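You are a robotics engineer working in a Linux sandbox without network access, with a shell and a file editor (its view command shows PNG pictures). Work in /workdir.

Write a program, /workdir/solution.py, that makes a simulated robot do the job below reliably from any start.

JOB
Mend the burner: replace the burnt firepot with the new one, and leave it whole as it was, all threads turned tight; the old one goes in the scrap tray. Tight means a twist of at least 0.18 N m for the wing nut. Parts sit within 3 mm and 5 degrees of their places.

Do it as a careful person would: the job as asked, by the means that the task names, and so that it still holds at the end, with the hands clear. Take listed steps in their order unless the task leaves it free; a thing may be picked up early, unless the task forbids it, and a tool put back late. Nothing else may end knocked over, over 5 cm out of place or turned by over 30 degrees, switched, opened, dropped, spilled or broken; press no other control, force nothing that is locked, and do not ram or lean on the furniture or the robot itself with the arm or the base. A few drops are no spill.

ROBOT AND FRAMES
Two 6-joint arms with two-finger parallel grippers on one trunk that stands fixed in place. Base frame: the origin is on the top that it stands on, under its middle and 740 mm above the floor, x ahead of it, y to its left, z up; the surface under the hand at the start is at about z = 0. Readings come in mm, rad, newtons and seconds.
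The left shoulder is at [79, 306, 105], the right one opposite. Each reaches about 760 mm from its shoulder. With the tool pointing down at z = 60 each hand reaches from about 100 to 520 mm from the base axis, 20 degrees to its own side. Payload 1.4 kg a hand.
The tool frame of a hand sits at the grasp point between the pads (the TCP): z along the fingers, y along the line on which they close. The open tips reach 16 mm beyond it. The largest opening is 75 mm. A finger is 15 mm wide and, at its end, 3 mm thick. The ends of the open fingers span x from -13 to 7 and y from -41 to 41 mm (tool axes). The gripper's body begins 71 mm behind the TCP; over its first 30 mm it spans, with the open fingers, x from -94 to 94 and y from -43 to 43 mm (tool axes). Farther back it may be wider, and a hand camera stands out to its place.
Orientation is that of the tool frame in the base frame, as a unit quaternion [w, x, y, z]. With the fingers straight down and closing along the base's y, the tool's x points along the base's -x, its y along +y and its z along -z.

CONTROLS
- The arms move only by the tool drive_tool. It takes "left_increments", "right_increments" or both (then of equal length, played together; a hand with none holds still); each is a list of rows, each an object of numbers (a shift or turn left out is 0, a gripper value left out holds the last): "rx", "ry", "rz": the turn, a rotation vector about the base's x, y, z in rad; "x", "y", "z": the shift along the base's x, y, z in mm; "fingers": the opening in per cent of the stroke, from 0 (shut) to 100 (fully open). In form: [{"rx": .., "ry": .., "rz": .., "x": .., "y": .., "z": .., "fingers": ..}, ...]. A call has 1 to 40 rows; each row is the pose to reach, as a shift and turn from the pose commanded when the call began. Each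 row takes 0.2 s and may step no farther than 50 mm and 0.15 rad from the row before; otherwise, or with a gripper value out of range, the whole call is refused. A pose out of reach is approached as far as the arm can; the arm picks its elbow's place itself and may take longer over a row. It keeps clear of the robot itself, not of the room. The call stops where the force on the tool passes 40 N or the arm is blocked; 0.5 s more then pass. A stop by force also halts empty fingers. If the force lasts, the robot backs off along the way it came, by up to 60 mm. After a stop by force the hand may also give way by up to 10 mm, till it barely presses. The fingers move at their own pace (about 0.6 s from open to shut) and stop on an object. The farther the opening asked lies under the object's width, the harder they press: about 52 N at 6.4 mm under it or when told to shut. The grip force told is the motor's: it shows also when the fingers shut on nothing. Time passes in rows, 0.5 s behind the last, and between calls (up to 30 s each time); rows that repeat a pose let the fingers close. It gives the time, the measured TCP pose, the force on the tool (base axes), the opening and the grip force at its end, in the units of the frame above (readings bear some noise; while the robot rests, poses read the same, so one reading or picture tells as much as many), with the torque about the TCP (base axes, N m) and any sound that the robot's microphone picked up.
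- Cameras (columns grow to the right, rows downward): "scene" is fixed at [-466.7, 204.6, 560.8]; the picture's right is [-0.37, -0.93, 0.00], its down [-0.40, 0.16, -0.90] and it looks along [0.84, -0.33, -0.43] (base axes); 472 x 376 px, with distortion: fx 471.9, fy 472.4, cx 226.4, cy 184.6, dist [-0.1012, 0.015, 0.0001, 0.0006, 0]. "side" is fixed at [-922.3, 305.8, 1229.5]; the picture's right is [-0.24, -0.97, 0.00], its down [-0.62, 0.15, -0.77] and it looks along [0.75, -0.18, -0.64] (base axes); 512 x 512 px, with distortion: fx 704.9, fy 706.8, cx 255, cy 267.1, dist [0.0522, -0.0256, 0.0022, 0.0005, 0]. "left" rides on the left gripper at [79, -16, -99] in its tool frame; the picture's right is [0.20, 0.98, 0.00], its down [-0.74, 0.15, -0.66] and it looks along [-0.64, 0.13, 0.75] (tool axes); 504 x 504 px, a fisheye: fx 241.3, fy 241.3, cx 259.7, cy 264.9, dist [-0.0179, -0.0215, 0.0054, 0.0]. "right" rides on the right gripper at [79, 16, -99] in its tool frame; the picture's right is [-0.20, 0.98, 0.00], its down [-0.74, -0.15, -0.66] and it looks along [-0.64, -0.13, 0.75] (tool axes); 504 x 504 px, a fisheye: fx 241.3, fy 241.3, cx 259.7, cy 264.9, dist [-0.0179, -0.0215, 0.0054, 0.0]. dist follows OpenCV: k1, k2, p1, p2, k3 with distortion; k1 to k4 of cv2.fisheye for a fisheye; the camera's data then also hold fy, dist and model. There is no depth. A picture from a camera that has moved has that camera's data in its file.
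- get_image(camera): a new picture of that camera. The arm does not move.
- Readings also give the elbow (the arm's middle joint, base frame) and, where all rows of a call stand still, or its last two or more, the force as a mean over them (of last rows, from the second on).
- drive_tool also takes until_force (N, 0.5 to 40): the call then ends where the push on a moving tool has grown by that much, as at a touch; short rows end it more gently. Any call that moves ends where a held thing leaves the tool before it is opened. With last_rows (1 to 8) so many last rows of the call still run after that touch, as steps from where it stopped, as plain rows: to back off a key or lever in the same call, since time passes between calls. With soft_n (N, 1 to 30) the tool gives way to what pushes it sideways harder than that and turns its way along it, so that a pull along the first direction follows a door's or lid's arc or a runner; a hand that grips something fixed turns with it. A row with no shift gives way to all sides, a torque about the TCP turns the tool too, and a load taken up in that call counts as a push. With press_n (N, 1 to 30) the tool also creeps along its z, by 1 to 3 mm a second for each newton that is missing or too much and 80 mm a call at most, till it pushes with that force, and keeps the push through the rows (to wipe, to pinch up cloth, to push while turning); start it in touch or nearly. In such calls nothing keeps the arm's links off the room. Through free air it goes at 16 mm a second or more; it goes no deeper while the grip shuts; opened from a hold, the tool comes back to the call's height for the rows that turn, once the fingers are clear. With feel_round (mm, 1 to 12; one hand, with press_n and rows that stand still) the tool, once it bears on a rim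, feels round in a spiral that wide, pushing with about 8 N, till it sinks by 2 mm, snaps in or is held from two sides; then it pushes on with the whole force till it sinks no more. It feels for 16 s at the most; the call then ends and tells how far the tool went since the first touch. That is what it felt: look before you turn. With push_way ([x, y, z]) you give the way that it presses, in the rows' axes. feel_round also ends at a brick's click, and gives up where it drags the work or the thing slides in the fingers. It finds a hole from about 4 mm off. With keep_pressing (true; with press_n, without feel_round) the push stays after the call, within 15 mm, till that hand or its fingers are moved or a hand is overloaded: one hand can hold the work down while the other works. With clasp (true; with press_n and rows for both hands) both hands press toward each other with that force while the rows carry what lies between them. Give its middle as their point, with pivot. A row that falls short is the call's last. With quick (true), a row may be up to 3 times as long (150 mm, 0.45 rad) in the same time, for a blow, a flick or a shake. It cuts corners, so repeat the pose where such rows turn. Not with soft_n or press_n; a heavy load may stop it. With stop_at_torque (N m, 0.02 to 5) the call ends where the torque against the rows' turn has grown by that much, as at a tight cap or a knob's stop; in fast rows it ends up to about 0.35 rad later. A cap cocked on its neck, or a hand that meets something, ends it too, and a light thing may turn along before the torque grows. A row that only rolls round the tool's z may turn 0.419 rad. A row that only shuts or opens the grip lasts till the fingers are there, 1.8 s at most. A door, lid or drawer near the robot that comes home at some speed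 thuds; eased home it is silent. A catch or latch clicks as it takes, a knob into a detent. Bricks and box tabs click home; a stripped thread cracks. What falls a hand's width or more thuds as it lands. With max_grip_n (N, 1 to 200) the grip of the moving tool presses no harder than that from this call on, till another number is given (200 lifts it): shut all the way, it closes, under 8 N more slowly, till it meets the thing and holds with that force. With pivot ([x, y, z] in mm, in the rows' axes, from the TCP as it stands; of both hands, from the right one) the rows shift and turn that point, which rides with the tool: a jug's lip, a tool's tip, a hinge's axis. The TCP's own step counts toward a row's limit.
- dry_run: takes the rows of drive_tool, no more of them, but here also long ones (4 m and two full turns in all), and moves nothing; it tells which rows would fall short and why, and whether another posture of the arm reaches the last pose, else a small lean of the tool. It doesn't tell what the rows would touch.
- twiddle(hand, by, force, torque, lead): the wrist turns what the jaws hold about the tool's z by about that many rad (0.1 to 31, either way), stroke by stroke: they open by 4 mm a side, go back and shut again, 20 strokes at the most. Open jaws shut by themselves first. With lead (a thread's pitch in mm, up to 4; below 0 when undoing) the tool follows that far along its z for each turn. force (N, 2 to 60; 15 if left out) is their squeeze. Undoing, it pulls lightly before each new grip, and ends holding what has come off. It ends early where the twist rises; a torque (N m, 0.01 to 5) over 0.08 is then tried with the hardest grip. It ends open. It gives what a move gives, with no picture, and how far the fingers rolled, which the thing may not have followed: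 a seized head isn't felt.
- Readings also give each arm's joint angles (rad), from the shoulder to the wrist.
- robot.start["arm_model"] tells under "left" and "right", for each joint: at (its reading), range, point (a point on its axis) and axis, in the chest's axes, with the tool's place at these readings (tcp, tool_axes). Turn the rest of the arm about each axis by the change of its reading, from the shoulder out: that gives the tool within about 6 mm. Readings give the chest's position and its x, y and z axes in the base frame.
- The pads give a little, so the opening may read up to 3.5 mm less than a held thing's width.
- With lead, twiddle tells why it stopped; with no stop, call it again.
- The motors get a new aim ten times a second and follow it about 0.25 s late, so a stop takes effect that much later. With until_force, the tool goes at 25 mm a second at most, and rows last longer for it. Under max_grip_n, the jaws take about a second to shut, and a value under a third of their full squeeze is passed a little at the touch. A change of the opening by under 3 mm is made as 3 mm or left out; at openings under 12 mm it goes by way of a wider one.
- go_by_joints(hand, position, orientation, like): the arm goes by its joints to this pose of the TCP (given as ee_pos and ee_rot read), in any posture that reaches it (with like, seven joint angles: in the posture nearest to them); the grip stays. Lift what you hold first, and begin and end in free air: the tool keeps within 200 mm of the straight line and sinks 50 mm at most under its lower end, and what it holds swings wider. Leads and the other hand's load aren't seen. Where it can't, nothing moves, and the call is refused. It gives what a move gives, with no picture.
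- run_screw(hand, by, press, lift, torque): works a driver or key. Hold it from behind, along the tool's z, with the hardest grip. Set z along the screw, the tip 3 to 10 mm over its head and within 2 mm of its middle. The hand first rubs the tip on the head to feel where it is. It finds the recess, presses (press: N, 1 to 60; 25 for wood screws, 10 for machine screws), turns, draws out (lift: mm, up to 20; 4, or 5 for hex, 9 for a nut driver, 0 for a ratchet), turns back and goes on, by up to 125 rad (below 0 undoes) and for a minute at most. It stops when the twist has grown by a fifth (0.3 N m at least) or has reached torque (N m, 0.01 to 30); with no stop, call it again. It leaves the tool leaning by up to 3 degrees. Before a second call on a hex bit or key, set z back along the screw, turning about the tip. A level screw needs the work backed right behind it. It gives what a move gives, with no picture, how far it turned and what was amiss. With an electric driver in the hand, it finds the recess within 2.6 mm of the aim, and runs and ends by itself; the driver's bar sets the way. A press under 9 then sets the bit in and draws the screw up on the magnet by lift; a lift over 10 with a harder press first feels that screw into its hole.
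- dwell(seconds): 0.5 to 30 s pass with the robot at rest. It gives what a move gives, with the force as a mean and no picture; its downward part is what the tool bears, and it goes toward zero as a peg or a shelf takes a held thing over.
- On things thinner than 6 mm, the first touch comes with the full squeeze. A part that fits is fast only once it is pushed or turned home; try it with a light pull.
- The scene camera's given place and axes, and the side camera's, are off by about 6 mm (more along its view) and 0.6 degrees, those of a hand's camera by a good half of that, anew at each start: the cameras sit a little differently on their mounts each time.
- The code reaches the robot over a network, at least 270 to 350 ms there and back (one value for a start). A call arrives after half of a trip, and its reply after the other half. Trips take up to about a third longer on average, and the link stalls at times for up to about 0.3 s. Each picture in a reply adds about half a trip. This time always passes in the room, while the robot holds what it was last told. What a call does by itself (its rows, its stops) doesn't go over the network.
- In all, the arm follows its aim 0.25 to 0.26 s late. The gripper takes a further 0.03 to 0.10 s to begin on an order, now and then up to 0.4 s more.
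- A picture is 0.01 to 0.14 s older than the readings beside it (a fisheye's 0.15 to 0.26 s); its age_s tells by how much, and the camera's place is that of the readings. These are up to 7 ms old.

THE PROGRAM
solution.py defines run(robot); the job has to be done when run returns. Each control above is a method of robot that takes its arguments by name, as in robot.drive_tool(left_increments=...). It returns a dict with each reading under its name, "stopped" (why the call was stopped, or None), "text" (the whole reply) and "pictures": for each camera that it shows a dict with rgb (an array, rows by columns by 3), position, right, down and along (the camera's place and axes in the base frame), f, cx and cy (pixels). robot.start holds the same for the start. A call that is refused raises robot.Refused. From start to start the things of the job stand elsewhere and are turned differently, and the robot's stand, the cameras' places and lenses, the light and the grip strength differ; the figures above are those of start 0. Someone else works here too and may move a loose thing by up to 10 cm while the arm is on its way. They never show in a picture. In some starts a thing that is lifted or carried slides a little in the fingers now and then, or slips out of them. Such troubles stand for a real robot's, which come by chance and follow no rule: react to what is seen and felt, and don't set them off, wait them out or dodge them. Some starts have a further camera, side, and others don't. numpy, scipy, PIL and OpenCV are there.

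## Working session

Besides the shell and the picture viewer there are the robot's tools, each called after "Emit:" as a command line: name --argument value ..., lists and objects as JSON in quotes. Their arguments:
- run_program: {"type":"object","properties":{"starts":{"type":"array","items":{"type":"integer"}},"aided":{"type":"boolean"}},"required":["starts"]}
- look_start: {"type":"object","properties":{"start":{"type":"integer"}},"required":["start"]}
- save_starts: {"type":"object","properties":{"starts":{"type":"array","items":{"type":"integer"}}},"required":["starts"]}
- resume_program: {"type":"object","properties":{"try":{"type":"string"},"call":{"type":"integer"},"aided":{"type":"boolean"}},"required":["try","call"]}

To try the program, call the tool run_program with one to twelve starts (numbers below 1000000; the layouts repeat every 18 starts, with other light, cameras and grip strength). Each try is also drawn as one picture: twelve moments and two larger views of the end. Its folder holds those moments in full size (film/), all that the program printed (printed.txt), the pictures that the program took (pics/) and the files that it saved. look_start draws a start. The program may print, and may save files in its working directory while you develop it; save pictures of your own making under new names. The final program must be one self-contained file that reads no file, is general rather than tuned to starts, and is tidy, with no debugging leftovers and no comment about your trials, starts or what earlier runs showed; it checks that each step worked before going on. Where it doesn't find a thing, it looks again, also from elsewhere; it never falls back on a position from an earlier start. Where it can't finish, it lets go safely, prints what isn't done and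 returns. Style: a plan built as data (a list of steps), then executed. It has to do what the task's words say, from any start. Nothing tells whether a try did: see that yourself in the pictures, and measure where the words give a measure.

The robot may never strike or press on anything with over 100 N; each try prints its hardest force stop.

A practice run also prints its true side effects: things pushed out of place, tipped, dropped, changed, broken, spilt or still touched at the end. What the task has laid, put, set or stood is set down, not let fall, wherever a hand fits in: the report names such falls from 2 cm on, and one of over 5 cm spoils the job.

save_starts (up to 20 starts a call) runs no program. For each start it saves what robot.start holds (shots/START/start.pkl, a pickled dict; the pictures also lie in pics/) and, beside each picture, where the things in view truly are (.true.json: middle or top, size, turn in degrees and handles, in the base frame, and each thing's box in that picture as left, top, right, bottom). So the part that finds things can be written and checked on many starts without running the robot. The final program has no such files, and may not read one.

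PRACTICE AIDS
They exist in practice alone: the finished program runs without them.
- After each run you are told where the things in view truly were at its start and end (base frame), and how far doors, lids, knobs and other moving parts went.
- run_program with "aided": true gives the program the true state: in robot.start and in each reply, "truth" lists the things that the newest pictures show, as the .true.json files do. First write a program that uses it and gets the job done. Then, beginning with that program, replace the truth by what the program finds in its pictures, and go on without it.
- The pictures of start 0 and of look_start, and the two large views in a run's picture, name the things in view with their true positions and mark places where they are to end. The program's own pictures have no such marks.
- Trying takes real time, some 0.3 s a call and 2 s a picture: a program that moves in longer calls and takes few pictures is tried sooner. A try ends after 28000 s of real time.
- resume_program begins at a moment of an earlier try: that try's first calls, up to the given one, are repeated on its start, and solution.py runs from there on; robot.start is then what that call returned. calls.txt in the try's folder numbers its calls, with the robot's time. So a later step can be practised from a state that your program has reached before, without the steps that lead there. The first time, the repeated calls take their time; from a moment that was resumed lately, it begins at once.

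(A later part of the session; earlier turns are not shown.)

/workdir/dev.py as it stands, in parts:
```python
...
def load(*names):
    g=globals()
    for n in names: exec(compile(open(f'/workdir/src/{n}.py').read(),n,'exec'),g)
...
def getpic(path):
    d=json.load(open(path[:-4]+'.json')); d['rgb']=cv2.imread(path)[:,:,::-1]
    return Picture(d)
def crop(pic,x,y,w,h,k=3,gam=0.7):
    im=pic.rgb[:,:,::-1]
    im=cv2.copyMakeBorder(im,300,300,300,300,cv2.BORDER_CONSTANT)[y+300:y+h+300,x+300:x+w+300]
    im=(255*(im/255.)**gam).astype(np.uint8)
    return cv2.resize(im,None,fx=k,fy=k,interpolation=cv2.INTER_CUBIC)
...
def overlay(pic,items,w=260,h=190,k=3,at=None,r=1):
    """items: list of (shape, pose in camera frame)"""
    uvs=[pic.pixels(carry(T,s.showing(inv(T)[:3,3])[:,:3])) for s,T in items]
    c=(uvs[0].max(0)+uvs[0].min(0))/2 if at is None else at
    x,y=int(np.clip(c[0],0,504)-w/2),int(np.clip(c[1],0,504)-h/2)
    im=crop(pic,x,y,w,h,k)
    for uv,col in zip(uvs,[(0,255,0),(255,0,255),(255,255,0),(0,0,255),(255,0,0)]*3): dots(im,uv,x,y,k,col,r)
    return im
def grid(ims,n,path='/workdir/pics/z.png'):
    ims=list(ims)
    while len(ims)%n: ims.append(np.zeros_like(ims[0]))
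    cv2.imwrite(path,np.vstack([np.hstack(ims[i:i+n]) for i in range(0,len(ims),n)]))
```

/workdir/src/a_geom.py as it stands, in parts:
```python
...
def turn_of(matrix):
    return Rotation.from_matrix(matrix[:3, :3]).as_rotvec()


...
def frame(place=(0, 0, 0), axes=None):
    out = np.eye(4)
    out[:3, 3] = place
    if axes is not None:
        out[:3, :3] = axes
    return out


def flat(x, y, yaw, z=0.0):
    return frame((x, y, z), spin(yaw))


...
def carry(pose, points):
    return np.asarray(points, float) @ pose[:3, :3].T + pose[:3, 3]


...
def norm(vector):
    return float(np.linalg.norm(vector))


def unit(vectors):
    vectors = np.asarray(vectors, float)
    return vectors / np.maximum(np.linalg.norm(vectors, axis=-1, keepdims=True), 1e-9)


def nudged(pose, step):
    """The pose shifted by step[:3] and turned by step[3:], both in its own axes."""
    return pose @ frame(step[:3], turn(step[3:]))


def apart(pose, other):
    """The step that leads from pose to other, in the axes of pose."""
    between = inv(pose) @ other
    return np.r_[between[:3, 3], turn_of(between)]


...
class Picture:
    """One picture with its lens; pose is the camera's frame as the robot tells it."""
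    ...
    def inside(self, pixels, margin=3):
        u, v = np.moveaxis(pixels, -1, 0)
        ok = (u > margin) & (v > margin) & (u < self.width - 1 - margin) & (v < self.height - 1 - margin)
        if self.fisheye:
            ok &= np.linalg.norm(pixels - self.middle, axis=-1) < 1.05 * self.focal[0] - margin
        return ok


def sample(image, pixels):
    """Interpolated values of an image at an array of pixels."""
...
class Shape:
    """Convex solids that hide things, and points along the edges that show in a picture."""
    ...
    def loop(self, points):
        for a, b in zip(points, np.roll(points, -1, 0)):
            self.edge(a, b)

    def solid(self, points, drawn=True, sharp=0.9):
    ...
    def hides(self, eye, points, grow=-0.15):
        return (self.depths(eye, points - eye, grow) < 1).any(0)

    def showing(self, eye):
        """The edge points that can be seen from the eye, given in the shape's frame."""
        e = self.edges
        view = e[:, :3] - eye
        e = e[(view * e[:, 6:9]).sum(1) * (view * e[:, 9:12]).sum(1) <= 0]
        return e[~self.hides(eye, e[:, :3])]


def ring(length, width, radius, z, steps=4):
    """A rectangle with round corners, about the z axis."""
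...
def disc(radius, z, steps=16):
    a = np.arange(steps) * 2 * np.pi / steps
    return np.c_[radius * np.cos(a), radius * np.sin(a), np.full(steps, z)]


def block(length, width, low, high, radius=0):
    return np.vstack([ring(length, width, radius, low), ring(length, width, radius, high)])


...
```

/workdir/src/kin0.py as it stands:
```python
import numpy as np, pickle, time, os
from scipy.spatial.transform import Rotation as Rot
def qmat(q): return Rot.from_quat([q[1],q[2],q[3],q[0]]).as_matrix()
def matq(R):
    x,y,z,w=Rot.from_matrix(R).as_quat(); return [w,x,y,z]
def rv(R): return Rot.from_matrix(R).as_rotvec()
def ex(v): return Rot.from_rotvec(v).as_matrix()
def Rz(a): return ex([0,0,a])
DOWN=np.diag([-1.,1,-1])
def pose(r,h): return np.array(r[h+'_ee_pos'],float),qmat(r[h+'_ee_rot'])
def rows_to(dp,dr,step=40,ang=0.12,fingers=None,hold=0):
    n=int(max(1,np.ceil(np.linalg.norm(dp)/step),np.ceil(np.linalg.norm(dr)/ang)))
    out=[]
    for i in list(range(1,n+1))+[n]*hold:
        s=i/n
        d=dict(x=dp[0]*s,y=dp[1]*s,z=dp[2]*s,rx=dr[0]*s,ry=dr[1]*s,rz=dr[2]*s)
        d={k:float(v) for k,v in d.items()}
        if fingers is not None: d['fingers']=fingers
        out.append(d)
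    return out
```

View /workdir/pics/z.png

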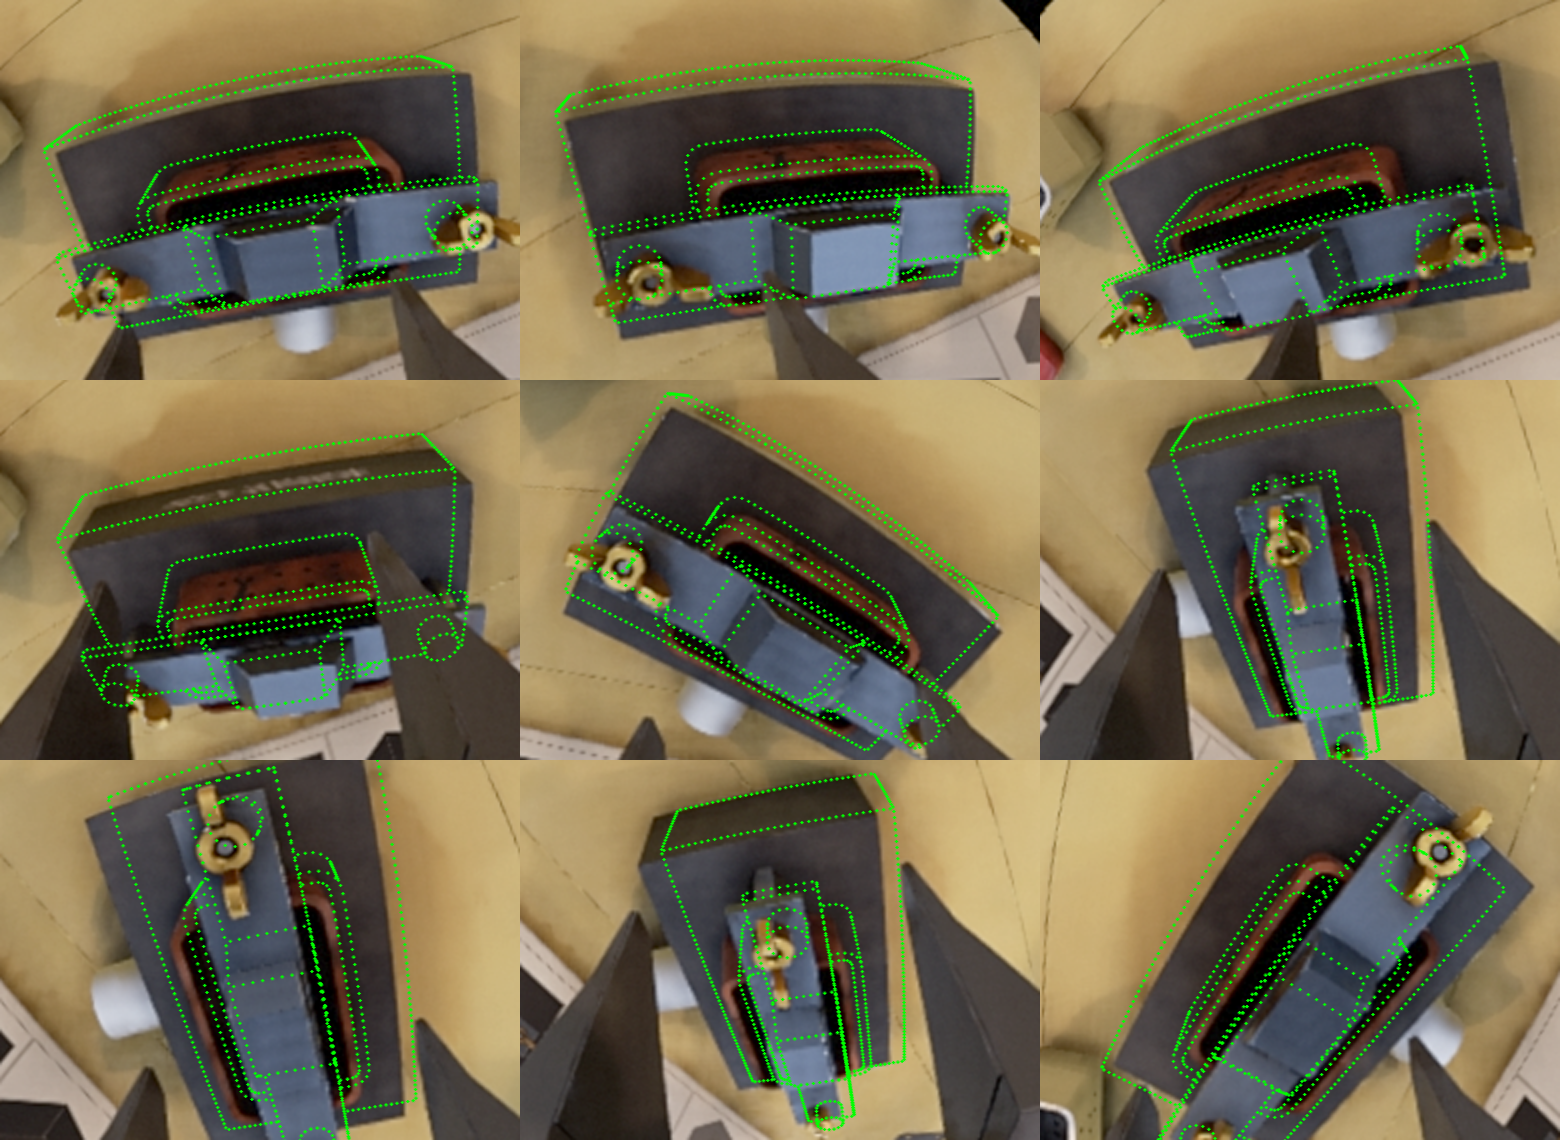

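```bash
cd /workdir && cat > src/b_fit.py <<'E'
# ---------------------------------------------------------------- fitting shapes to pictures

def doubt(shift, tilt, about=(0, 0, 0)):
    """Covariance of a pose step: shifts in mm, and turns in degrees about a point."""
    shift = np.broadcast_to(shift, 3)
    tilt = np.radians(np.broadcast_to(tilt, 3))
    ways = [np.r_[a * s, 0, 0, 0] for a, s in zip(np.eye(3), shift)]
    ways += [np.r_[np.cross(about, a), a] * t for a, t in zip(np.eye(3), tilt)]
    return np.array(ways).T @ np.array(ways) + np.diag([1e-4] * 3 + [1e-9] * 3)


def outline(picture, shape, pose, screens=()):
    """Edge points of a shape that show at this pose in the camera's frame: points, pixels, normals, weights."""
    e = shape.showing(inv(pose)[:3, 3])
    points = carry(pose, e[:, :3])
    pixels = picture.pixels(points)
    along = picture.pixels(carry(pose, e[:, :3] + e[:, 3:6] * e[:, 12:])) - pixels
    keep = picture.inside(pixels)
    for screen, place, grow in screens:
        back = inv(place)
        keep[keep] = ~screen.hides(back[:3, 3], carry(back, points[keep]), grow)
    length = np.linalg.norm(along, axis=1)
    return e[keep, :3], pixels[keep], (unit(along)[:, ::-1] * [1, -1])[keep], np.minimum(length, 6)[keep] / 4


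def edge_profiles(picture, pixels, normals, offsets):
    """How sharply the colour changes along each normal."""
    spots = pixels[:, None] + normals[:, None] * offsets[None, :, None]
    across, along = normals[:, None] * 0.6, normals[:, None, ::-1] * [0.9, -0.9]
    change = sum(sample(picture.tone, spots + across + k * along) - sample(picture.tone, spots - across + k * along)
                 for k in (-1, 0, 1))
    return np.linalg.norm(change, axis=-1) / 3.6


def edge_maps(picture):
    """For eight directions, how likely an edge across that direction is at each pixel."""
    if not hasattr(picture, "maps"):
        gx, gy = (cv2.Sobel(picture.tone, cv2.CV_32F, i, 1 - i, scale=0.125) for i in (1, 0))
        whole = np.sqrt((gx ** 2 + gy ** 2).sum(-1)) + 1e-3
        picture.maps = []
        for a in np.arange(8) * np.pi / 8:
            part = np.linalg.norm(gx * np.cos(a) + gy * np.sin(a), axis=-1)
            likely = (part / whole) ** 6 * part ** 2 / (part ** 2 + 60)
            picture.maps.append(cv2.GaussianBlur(likely.astype(np.float32), (0, 0), 1.2))
    return picture.maps


def best_shifts(picture, pixels, normals, weights, reach, count):
    """The shifts of an outline, in pixels, at which it lies best on the picture's edges."""
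    maps = [np.pad(m, reach) for m in edge_maps(picture)]
    total = np.zeros((2 * reach + 1,) * 2, np.float32)
    ways = np.round(np.arctan2(normals[:, 1], normals[:, 0]) * 8 / np.pi).astype(int) % 8
    for (u, v), way, weight in zip(np.round(pixels).astype(int), ways, weights):
        total += weight * maps[way][v:v + 2 * reach + 1, u:u + 2 * reach + 1]
    rows, columns = np.nonzero(total == cv2.dilate(total, np.ones((5, 5))))
    order = np.argsort(-total[rows, columns])[:count]
    return np.c_[columns[order], rows[order]] - reach


def slopes(picture, pose, points):
    """Change of the points' pixels with a step of the pose."""
    base = picture.pixels(carry(pose, points))
    sizes = [0.05] * 3 + [0.0005] * 3
    return np.stack([(picture.pixels(carry(nudged(pose, s * w), points)) - base) / s
                     for s, w in zip(sizes, np.eye(6))], -1)


def nearest_edges(picture, pixels, normals, spread):
    """Offset of the likeliest edge along each normal, and the trust in it."""
    offsets = np.arange(-2.5 * spread - 1, 2.5 * spread + 1.01, 0.5)
    p = edge_profiles(picture, pixels, normals, offsets)
    left, mid, right = p[:, :-2], p[:, 1:-1], p[:, 2:]
    at = offsets[1:-1] + 0.25 * (left - right) / np.minimum(left - 2 * mid + right, -1e-6)
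    peak = (mid >= left) & (mid > right)
    likely = np.where(peak, mid ** 2 / (mid ** 2 + 50) * np.exp(-0.5 * (np.where(peak, at, 0) / spread) ** 2), 0)
    total = likely.sum(1)
    return (likely * np.where(peak, at, 0)).sum(1) / (total + 1e-9), likely.max(1)


class Fit:
    """A shape's pose in the camera's frame, with the share and number of its edge points that match."""

    def __init__(self, pose, share=0.0, count=0.0, cost=0.0, cover=None):
        self.pose, self.share, self.count, self.cost, self.cover = pose, share, count, cost, cover
        self.merit = count - 0.25 * count / max(share, 0.01) - 0.5 * cost


def settle(picture, shape, pose, guess, cover, screens=(), spreads=(3, 2, 2, 1.4, 1.4, 1, 1, 0.7, 0.7)):
    """Draw a shape's edges on to the nearest ones in the picture; guess and cover are the prior."""
    stiff = np.linalg.inv(cover)
    for spread in spreads:
        points, pixels, normals, weights = outline(picture, shape, pose, screens)
        if len(points) < 8:
            return Fit(pose)
        offsets, trust = nearest_edges(picture, pixels, normals, spread)
        rows = np.einsum("ni,nij->nj", normals, slopes(picture, pose, points))
        heft = weights * trust / (trust + 0.15) / max(spread, 0.7) ** 2
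        known = rows.T @ (rows * heft[:, None]) + stiff
        pose = nudged(pose, np.linalg.solve(known, rows.T @ (heft * offsets) - stiff @ apart(guess, pose)))
    points, pixels, normals, weights = outline(picture, shape, pose, screens)
    if len(points) < 8:
        return Fit(pose)
    count = weights @ nearest_edges(picture, pixels, normals, 0.8)[1]
    off = apart(guess, pose)
    return Fit(pose, count / weights.sum(), count, off @ stiff @ off, np.linalg.inv(known))


def locate(picture, shape, guess, cover, screens=(), reach=12, tries=3):
    """Fit a shape whose picture may lie up to reach pixels from where the guess puts it."""
    points, pixels, normals, weights = outline(picture, shape, guess, screens)
    if len(points) < 8:
        return Fit(guess)
    rows = slopes(picture, guess, points).reshape(-1, 6)
    known = rows.T @ rows / len(points) * 4 + np.linalg.inv(cover)
    fits = []
    for shift in best_shifts(picture, pixels, normals, weights, reach, tries):
        step = np.linalg.solve(known, rows.T @ np.tile(shift, len(points)) / len(points) * 4)
        fits.append(settle(picture, shape, nudged(guess, step), guess, cover, screens))
    return max(fits, key=lambda fit: fit.merit)
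E
cat >> dev.py <<'E'
load('b_fit')
def bundle(build,x0,items,free=None,iters=6,spreads=(1.5,1.2,1,1,.8,.8),verbose=True):
    """items: list of [pic, pose, screens, key]; build(params dict,key)->Shape with stable edge order"""
    P=dict(x0); names=free or list(P)
    for it in range(iters):
        H=np.zeros((len(names),)*2); g=np.zeros(len(names)); cache={}
        for item in items:
            pic,T,scr,key=item[:4]
            if key not in cache:
                s=build(P,key); D=[]
                for n in names:
                    Q=dict(P);Q[n]+=1e-2; s2=build(Q,key)
                    from scipy.spatial import cKDTree
                    _,j=cKDTree(s2.edges[:,:3]).query(s.edges[:,:3])
                    d=(s2.edges[j,:3]-s.edges[:,:3])/1e-2; d[np.linalg.norm(d,axis=1)>5]=0
                    D.append(d)
                cache[key]=(s,np.stack(D,-1),cKDTree(s.edges[:,:3]))
            s,D,tree=cache[key]
            cov=item[4] if len(item)>4 else doubt(20,10)
            g0=item[5] if len(item)>5 else T
            f=settle(pic,s,T,g0,cov,scr,spreads=(spreads[it],)*3); T=item[1]=f.pose
            pts,uv,nr,w=outline(pic,s,T,scr)
            off,tr=nearest_edges(pic,uv,nr,spreads[it]); h=w*tr/(tr+.15)
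            J=np.einsum('ni,nij->nj',nr,slopes(pic,T,pts))
            Jp=np.einsum('nj,njk->nk',J[:,:3],D[tree.query(pts)[1]])
            A=J.T@(J*h[:,None])+np.linalg.inv(cov); Bm=J.T@(Jp*h[:,None])
            H+=Jp.T@(Jp*h[:,None])-Bm.T@np.linalg.solve(A,Bm)
            g+=Jp.T@(h*off)-Bm.T@np.linalg.solve(A,J.T@(h*off)-np.linalg.inv(cov)@apart(g0,T))
        d=np.linalg.solve(H+np.eye(len(names))*2,g)
        for n,v in zip(names,d): P[n]+=v
    if verbose: print({n:(round(float(P[n]),2),round(float(e),2)) for n,e in zip(names,np.sqrt(np.diag(np.linalg.inv(H+1e-3*np.eye(len(names))))))})
    return P
E
cat > t1.py <<'E'
from dev import *
def burner(P,key=None):
    g=type('P',(),P)
    s=Shape()
    s.solid(block(g.L,g.W,0,g.H))
    s.solid(block(g.pl,g.pw,g.H,g.ph,g.pr)); s.loop(ring(g.il,g.iw,g.ir,g.ph))
    s.solid(block(g.bl,g.bw,82,g.bt))
    s.solid(np.vstack([ring(g.h0,g.bw,0,g.bt),ring(g.h1,g.bw,0,g.ht)]),sharp=.5)
    for x in(-g.sx,g.sx): s.solid(rod(g.nr,87,g.nt)+[x,0,0],drawn=False); s.loop(disc(g.nr,g.nt)+[x,0,0]); s.loop(disc(g.ni,g.nt)+[x,0,0])
    return s
P=dict(L=180,W=104,H=46,pl=90,pw=54,ph=82,pr=8,il=82,iw=46,ir=4,bl=164,bw=28,bt=87,h0=56,h1=36,ht=102,sx=68,nr=7,nt=98,ni=4)
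B=flat(300,-46,np.radians(-64))
pics=[getpic(f) for f in sorted(glob.glob('runs/002_start3/pics/*right.png'))[2:]]
s=burner(P); items=[]
for p in pics:
    T=inv(p.pose)@B; t=time.time()
    f=locate(p,s,T,doubt(5,3,inv(T)[:3,3]),reach=25); print(round(f.share,2),round(f.count),round(f.cost),round(time.time()-t,2))
    items.append([p,f.pose,(),0])
for k in range(3): P=bundle(burner,P,items,[n for n in P if n not in('L',)])
s=burner(P)
for p,T,*_ in items:
    C=B@inv(T); print(C[:3,3]-p.pose[:3,3],np.degrees(turn_of(C[:3,:3]@p.pose[:3,:3].T)))
grid([overlay(p,[(s,T)],k=3) for p,T,*_ in [items[i] for i in (0,3,6,8)]],2)
E
python3 t1.py
```

```text
0.58 369 11 0.26
0.51 325 6 0.24
0.43 256 6 0.24
0.38 190 1 0.23
0.63 399 12 0.25
0.65 288 7 0.28
0.69 368 8 0.23
0.66 263 7 0.24
0.55 340 7 0.24
0.5 241 2 0.23
{'W': (103.57, 0.1), 'H': (45.55, 0.16), 'pl': (90.34, 0.22), 'pw': (54.5, 0.1), 'ph': (77.85, 0.14), 'pr': (8.09, 0.29), 'il': (83.77, 0.3), 'iw': (47.59, 0.11), 'ir': (6.05, 0.42), 'bl': (164.47, 0.18), 'bw': (28.5, 0.05), 'bt': (82.46, 0.13), 'h0': (51.91, 0.18), 'h1': (33.5, 0.16), 'ht': (99.11, 0.17), 'sx': (68.28, 0.09), 'nr': (7.48, 0.06), 'nt': (93.48, 0.16), 'ni': (3.48, 0.08)}
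{'W': (103.74, 0.1), 'H': (45.21, 0.13), 'pl': (90.66, 0.17), 'pw': (54.56, 0.09), 'ph': (77.5, 0.11), 'pr': (8.4, 0.26), 'il': (83.87, 0.21), 'iw': (47.7, 0.1), 'ir': (6.25, 0.36), 'bl': (164.96, 0.17), 'bw': (28.67, 0.05), 'bt': (82.07, 0.11), 'h0': (50.7, 0.17), 'h1': (32.38, 0.14), 'ht': (98.65, 0.14), 'sx': (68.36, 0.09), 'nr': (7.57, 0.06), 'nt': (92.99, 0.14), 'ni': (3.45, 0.08)}
{'W': (103.88, 0.1), 'H': (45.31, 0.13), 'pl': (91.04, 0.17), 'pw': (54.72, 0.09), 'ph': (77.5, 0.11), 'pr': (8.7, 0.25), 'il': (84.11, 0.21), 'iw': (47.87, 0.1), 'ir': (6.54, 0.36), 'bl': (165.35, 0.17), 'bw': (28.78, 0.05), 'bt': (82.06, 0.11), 'h0': (50.67, 0.17), 'h1': (32.37, 0.14), 'ht': (98.55, 0.14), 'sx': (68.48, 0.09), 'nr': (7.58, 0.06), 'nt': (92.9, 0.13), 'ni': (3.47, 0.08)}
[11.29 -7.04 -3.29] [-0.31  3.05  0.17]
[ 8.84 -5.86 -3.44] [0.36 3.29 0.47]
[12.7  -7.23 -3.83] [-1.09  3.03  0.21]
[ 6.99 -7.57 -5.8 ] [-0.2   2.26  0.52]
[11.08 -5.01 -5.99] [-0.59  3.51  0.08]
[  6.75  -4.13 -12.87] [0.11 4.19 0.52]
[  8.49  -5.56 -10.52] [-0.78  3.66  0.23]
[  6.08  -3.95 -14.62] [0.79 4.3  0.55]
[11.44 -9.35 -4.13] [-0.54  3.57  0.22]
[ 6.32 -7.12 -7.26] [-2.25  2.18  0.4 ]
```

View /workdir/pics/z.png

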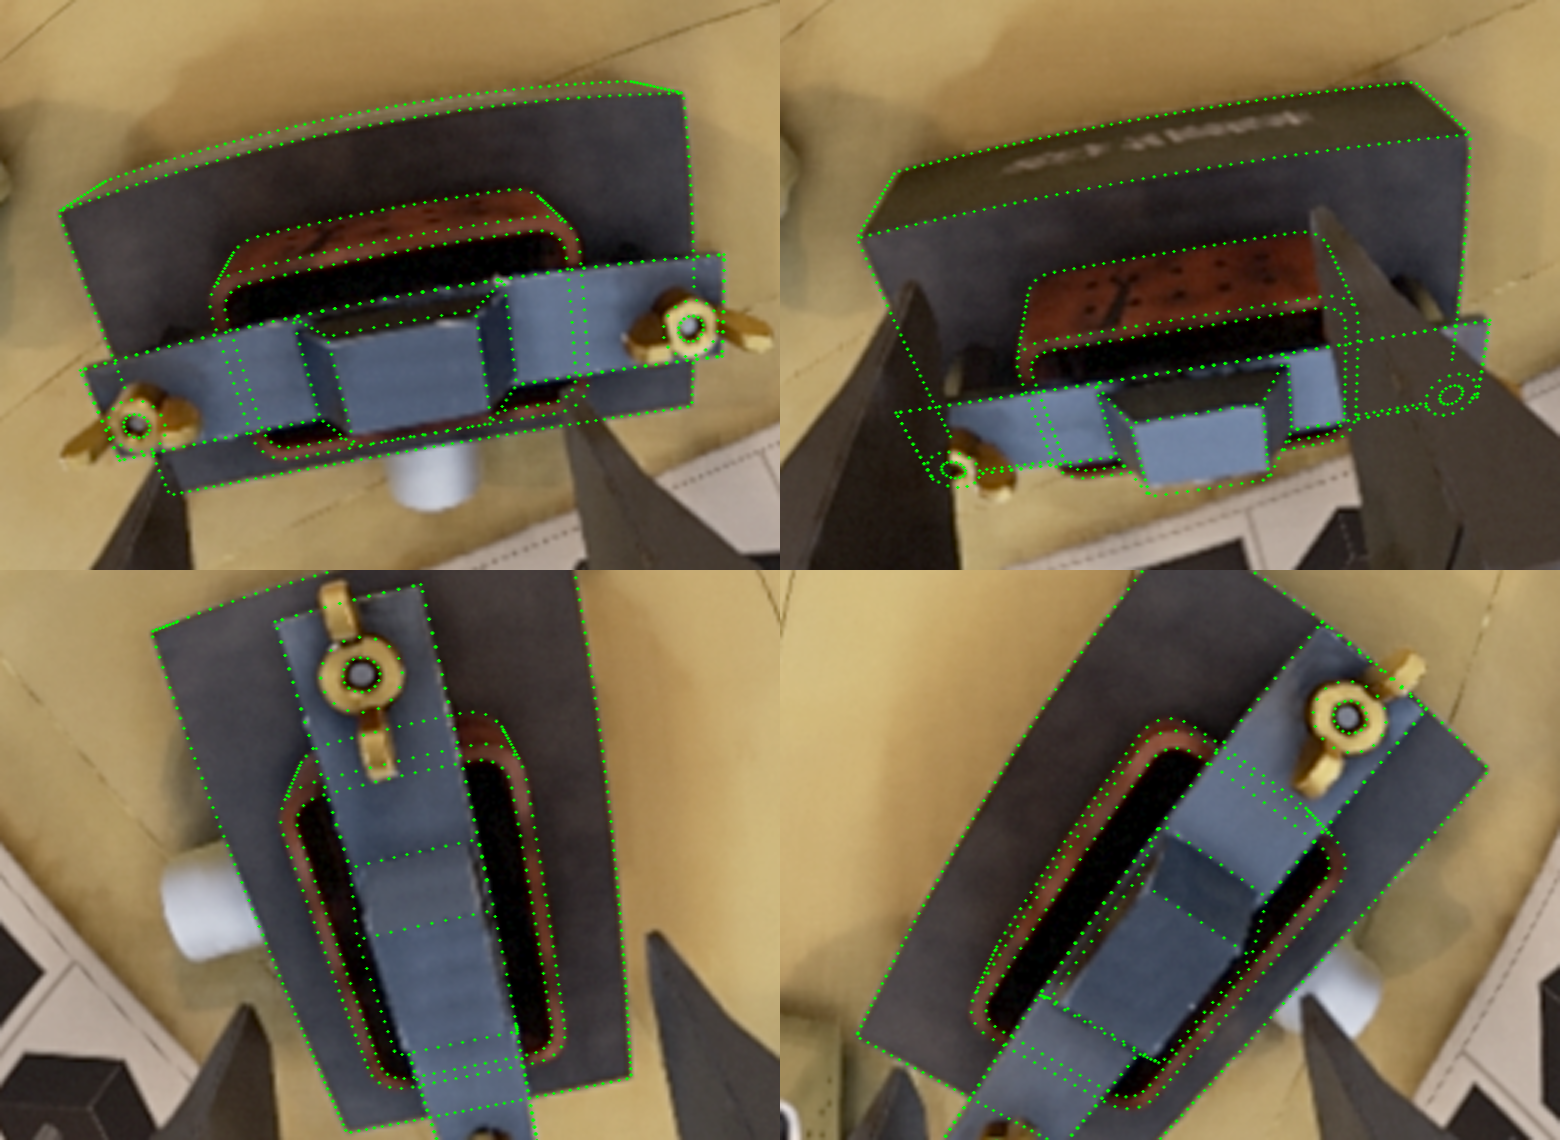

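```bash
cd /workdir && cat > t1.py <<'E'
from dev import *
def burner(P,key=None):
    g=type('P',(),P)
    s=Shape()
    s.solid(np.vstack([ring(g.L0,g.W0,0,g.z0),ring(g.L,g.W,0,g.H)]))
    s.solid(block(g.pl,g.pw,g.H,g.ph,g.pr)); s.loop(ring(g.il,g.iw,g.ir,g.ph))
    s.solid(block(g.bl,g.bw,g.bb,g.bt))
    s.solid(np.vstack([ring(g.h0,g.bw,0,g.bt),ring(g.h1,g.bw,0,g.ht)]),sharp=.5)
    for x in(-g.sx,g.sx): s.solid(rod(g.nr,87,g.nt)+[x,0,0],drawn=False); s.loop(disc(g.nr,g.nt)+[x,0,0]); s.loop(disc(g.ni,g.nt)+[x,0,0])
    return s
P=dict(L=180,W=104,L0=180,W0=104,z0=0,H=50,pl=90,pw=54,ph=82,pr=8,il=84,iw=48,ir=5,bl=164,bw=28,bb=82,bt=87,h0=50,h1=32,ht=102,sx=68,nr=7.5,nt=98,ni=3.5)
B=flat(300,-46,np.radians(-64))
pics=[getpic(f) for f in sorted(glob.glob('runs/002_start3/pics/*right.png'))[2:]]
s=burner(P); items=[]
for p in pics:
    T=inv(p.pose)@B; t=time.time()
    f=locate(p,s,T,doubt(5,3,inv(T)[:3,3]),reach=25); print(round(f.share,2),round(f.count),round(f.cost),round(time.time()-t,2))
    items.append([p,f.pose,(),0])
for k in range(2): P=bundle(burner,P,items,[n for n in P if n not in('sx','bt','L0','W0')])
s=burner(P)
for p,T,*_ in items:
    C=B@inv(T); print(C[:3,3]-p.pose[:3,3],np.degrees(turn_of(C[:3,:3]@p.pose[:3,:3].T)))
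grid([overlay(p,[(s,T)],k=3) for p,T,*_ in [items[i] for i in (5,3)]],2)
E
python3 t1.py
```

```text
0.65 411 8 0.26
0.62 377 6 0.29
0.61 374 10 0.23
0.55 290 7 0.22
0.63 396 7 0.22
0.7 314 7 0.22
0.75 404 8 0.22
0.75 308 6 0.22
0.72 442 10 0.22
0.46 213 2 0.21
{'L': (179.86, 0.21), 'W': (103.82, 0.14), 'z0': (0.67, 0.62), 'H': (49.62, 0.14), 'pl': (90.27, 0.17), 'pw': (54.45, 0.1), 'ph': (82.38, 0.1), 'pr': (8.19, 0.26), 'il': (83.77, 0.21), 'iw': (47.59, 0.11), 'ir': (6.34, 0.36), 'bl': (164.52, 0.19), 'bw': (28.6, 0.05), 'bb': (86.98, 0.11), 'h0': (50.51, 0.17), 'h1': (32.21, 0.14), 'ht': (103.42, 0.14), 'nr': (7.55, 0.06), 'nt': (98.01, 0.13), 'ni': (3.48, 0.08)}
{'L': (179.95, 0.2), 'W': (103.94, 0.14), 'z0': (0.57, 0.62), 'H': (49.71, 0.14), 'pl': (90.43, 0.17), 'pw': (54.55, 0.1), 'ph': (82.4, 0.1), 'pr': (8.33, 0.25), 'il': (83.61, 0.21), 'iw': (47.68, 0.11), 'ir': (6.18, 0.35), 'bl': (164.55, 0.19), 'bw': (28.66, 0.05), 'bb': (87.02, 0.11), 'h0': (50.3, 0.17), 'h1': (32.24, 0.14), 'ht': (103.68, 0.13), 'nr': (7.56, 0.06), 'nt': (97.94, 0.13), 'ni': (3.48, 0.08)}
[12.24 -6.65  1.65] [-0.44  3.32  0.16]
[ 9.08 -4.75  1.84] [0.05 3.42 0.39]
[13.77 -7.73  1.51] [-1.    3.38  0.29]
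[ 9.73 -6.13  1.41] [-0.74  3.3   0.52]
[11.08 -4.18 -1.11] [-0.79  3.53  0.03]
[ 6.34 -3.29 -6.64] [-0.29  4.04  0.47]
[ 8.15 -4.57 -5.41] [-1.05  3.58  0.21]
[ 5.6  -3.02 -7.37] [0.18 4.06 0.48]
[12.07 -9.7   0.67] [-0.47  3.75  0.26]
[ 9.41 -7.47 -4.49] [-2.13  3.21  0.26]
```

View /workdir/pics/z.png

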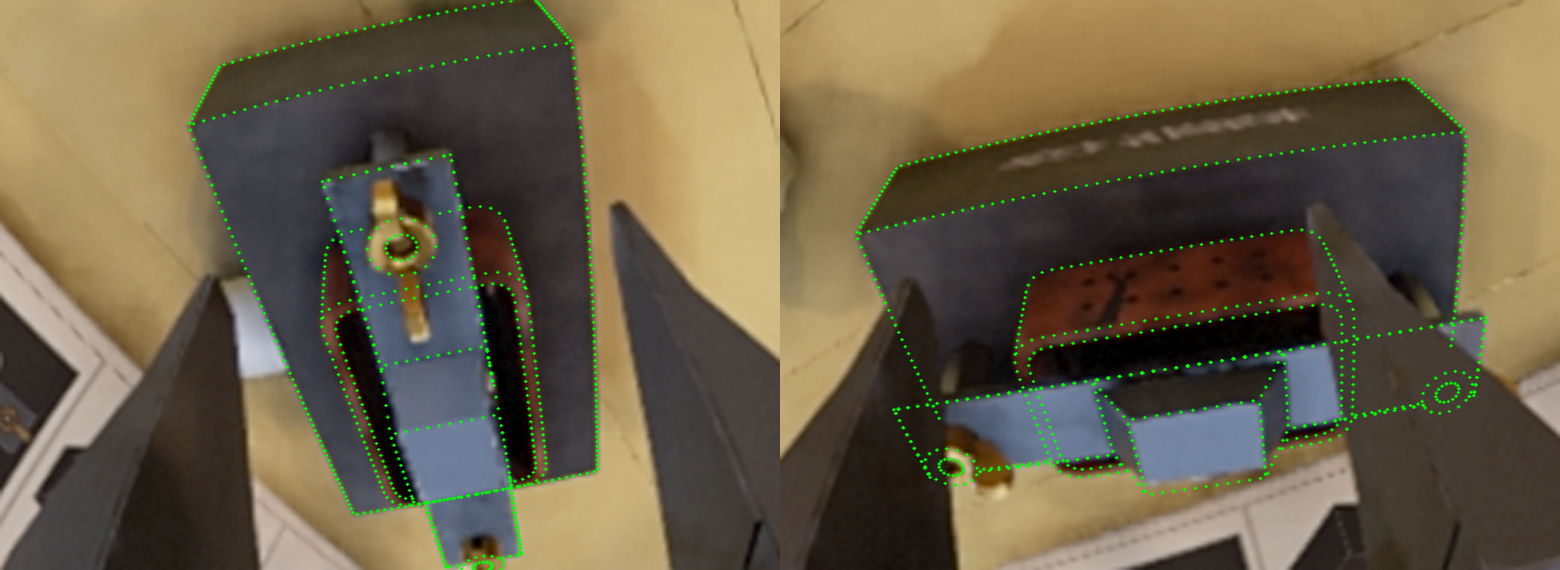

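```bash
cd /workdir && cat > src/exp2.py <<'E'
def run(robot):
    r=robot.start
    log=[]
    for h,s in (('right',-1),('left',1)):
        def go(p,R,**k):
            nonlocal r
            p0,R0=pose(r,h)
            r=robot.drive_tool(**{h+'_increments':rows_to(np.array(p)-p0,rv(R@R0.T),**k)})
        p0,R0=pose(r,h)
        go([270,s*300,150],ex([0,0.45,0])@DOWN)
        for f in (100,70,50,35,20,0):
            r=robot.drive_tool(**{h+'_increments':[dict(fingers=f)]*3})
            g=robot.get_image(camera=h); log.append((h,r[h+'_finger_gap'],r[h+'_grasp_force'],g['pictures'][h],r))
            print(h,f,r[h+'_finger_gap'],r[h+'_grasp_force'])
    pickle.dump(log,open('log.pkl','wb'))
E
cat src/kin0.py src/exp2.py > solution.py
```

```text
(no output)
```

Emit:
run_program --starts '[9,16,12]'

```text
start 9: the program ran to its end; ended at 27 s after 26 calls; force stops 0; side effects: none; picture: runs/003_start9/film.png
truly, at the start (base frame, mm): burner base middle [268.0, -122.0, 48.0], turned -96.0 degrees; new firepot middle [499.0, -327.0, 30.0], turned 51.0 degrees; baffle bar middle [253.0, -120.0, 92.0], turned -96.0 degrees; wing nut middle [260.0, -52.0, 98.0], turned -96.0 degrees; wing nut middle [246.0, -188.0, 98.0], turned -96.0 degrees; burnt firepot middle [253.0, -120.0, 52.0], turned -96.0 degrees; scrap tray top [300.0, -335.0, 4.0], turned -76.0 degrees; scrap tray middle [300.0, -335.0, 11.0], turned -76.0 degrees; white tile shard middle [680.0, 250.0, 9.0], turned 179.0 degrees; leaflet middle [709.0, -159.0, 133.0], turned -96.0 degrees
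truly, at the end (base frame, mm): burner base middle [268.0, -122.0, 48.0], turned -96.0 degrees; new firepot middle [499.0, -327.0, 30.0], turned 51.0 degrees; baffle bar middle [253.0, -120.0, 92.0], turned -96.0 degrees; wing nut middle [260.0, -52.0, 98.0], turned -96.0 degrees; wing nut middle [246.0, -188.0, 98.0], turned -96.0 degrees; burnt firepot middle [253.0, -120.0, 52.0], turned -96.0 degrees; scrap tray top [300.0, -335.0, 4.0], turned -76.0 degrees; scrap tray middle [300.0, -335.0, 11.0], turned -76.0 degrees; white tile shard middle [680.0, 250.0, 9.0], turned 179.0 degrees; leaflet middle [709.0, -159.0, 133.0], turned -96.0 degrees
right 100 75.0 0.0
right 70 53.0 0.1
right 50 38.1 0.1
right 35 26.0 0.0
right 20 15.0 0.1
right 0 0.0 41.5
left 100 75.0 0.0
left 70 53.0 0.0
left 50 38.1 0.1
left 35 26.0 0.0
left 20 15.0 0.1
left 0 0.0 41.7

start 16: the program ran to its end; ended at 28 s after 26 calls; force stops 0; side effects: none; picture: runs/003_start16/film.png
truly, at the start (base frame, mm): burner base middle [324.0, -146.0, 48.0], turned -81.0 degrees; new firepot middle [352.0, -353.0, 30.0], turned -116.0 degrees; baffle bar middle [309.0, -148.0, 92.0], turned -81.0 degrees; wing nut middle [299.0, -81.0, 98.0], turned -81.0 degrees; wing nut middle [320.0, -215.0, 98.0], turned -81.0 degrees; burnt firepot middle [309.0, -148.0, 52.0], turned -81.0 degrees; scrap tray top [338.0, -577.0, 4.0], turned 23.0 degrees; leaflet middle [698.0, -225.0, 133.0], turned -92.0 degrees; white tile shard middle [680.0, 250.0, 9.0], turned 179.0 degrees; scrap tray middle [338.0, -577.0, 11.0], turned 23.0 degrees
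truly, at the end (base frame, mm): burner base middle [324.0, -146.0, 48.0], turned -81.0 degrees; new firepot middle [352.0, -353.0, 30.0], turned -116.0 degrees; baffle bar middle [309.0, -148.0, 92.0], turned -81.0 degrees; wing nut middle [299.0, -81.0, 98.0], turned -81.0 degrees; wing nut middle [320.0, -215.0, 98.0], turned -81.0 degrees; burnt firepot middle [309.0, -148.0, 52.0], turned -81.0 degrees; scrap tray top [338.0, -577.0, 4.0], turned 23.0 degrees; scrap tray middle [338.0, -577.0, 11.0], turned 23.0 degrees; leaflet middle [698.0, -225.0, 133.0], turned -92.0 degrees; white tile shard middle [680.0, 250.0, 9.0], turned 179.0 degrees
right 100 74.9 0.0
right 70 53.0 0.1
right 50 38.0 0.0
right 35 26.0 0.0
right 20 15.1 0.0
right 0 0.0 41.3
left 100 74.9 0.1
left 70 53.0 0.0
left 50 38.0 0.1
left 35 26.0 0.1
left 20 15.1 0.1
left 0 0.0 41.4

start 12: the program ran to its end; ended at 28 s after 26 calls; force stops 0; side effects: none; picture: runs/003_start12/film.png
truly, at the start (base frame, mm): burner base middle [304.0, -141.0, 48.0], turned -79.0 degrees; new firepot middle [226.0, -433.0, 30.0], turned -127.0 degrees; baffle bar middle [289.0, -144.0, 92.0], turned -79.0 degrees; wing nut middle [276.0, -77.0, 98.0], turned -79.0 degrees; wing nut middle [303.0, -211.0, 98.0], turned -79.0 degrees; burnt firepot middle [289.0, -144.0, 52.0], turned -79.0 degrees; scrap tray top [477.0, -562.0, 4.0], turned -16.0 degrees; leaflet middle [650.0, -256.0, 133.0], turned -79.0 degrees; scrap tray middle [477.0, -562.0, 11.0], turned -16.0 degrees; white tile shard middle [680.0, 250.0, 9.0], turned 179.0 degrees
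truly, at the end (base frame, mm): burner base middle [304.0, -141.0, 48.0], turned -79.0 degrees; new firepot middle [226.0, -433.0, 30.0], turned -127.0 degrees; baffle bar middle [289.0, -144.0, 92.0], turned -79.0 degrees; wing nut middle [276.0, -77.0, 98.0], turned -79.0 degrees; wing nut middle [303.0, -211.0, 98.0], turned -79.0 degrees; burnt firepot middle [289.0, -144.0, 52.0], turned -79.0 degrees; scrap tray top [477.0, -562.0, 4.0], turned -16.0 degrees; leaflet middle [650.0, -256.0, 133.0], turned -79.0 degrees; scrap tray middle [477.0, -562.0, 11.0], turned -16.0 degrees; white tile shard middle [680.0, 250.0, 9.0], turned 179.0 degrees
right 100 75.1 0.1
right 70 52.9 0.2
right 50 38.0 0.0
right 35 25.9 0.2
right 20 14.9 0.0
right 0 0.0 41.3
left 100 75.1 0.1
left 70 52.9 0.0
left 50 38.0 0.1
left 35 25.9 0.1
left 20 14.9 0.1
left 0 0.0 41.5
```

```bash
cd /workdir && cat > t2.py <<'E'
from dev import *
L=pickle.load(open('runs/003_start9/log.pkl','rb'))
grid([crop(Picture(L[i][3]),90,200,360,220,2,0.5) for i in (6,8,10,11,0,5)],2)
for i in (0,5,6,11):
    h,_,_,p,r=L[i]; q=r[h+'_ee_rot']
    T=frame(r[h+'_ee_pos'],Rotation.from_quat(q[1:]+q[:1]).as_matrix())
    M=inv(T)@Picture(p).pose; print(h,M[:3,3],np.round(M[:3,:3].T,4).tolist())
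E
python3 t2.py
```

```text
right [ 79.3   15.83 -99.01] [[-0.2043, 0.9789, 0.0013], [-0.7393, -0.1534, -0.6557], [-0.6416, -0.1349, 0.755]]
right [ 79.29  15.68 -99.04] [[-0.2029, 0.9792, 0.0003], [-0.7384, -0.1528, -0.6568], [-0.6431, -0.1335, 0.7541]]
left [ 78.01 -15.5  -99.03] [[0.2028, 0.9792, -0.0011], [-0.7376, 0.152, -0.6578], [-0.644, 0.1343, 0.7532]]
left [ 77.55 -15.59 -99.46] [[0.2033, 0.9791, -0.0009], [-0.7399, 0.153, -0.655], [-0.6412, 0.1338, 0.7556]]
```

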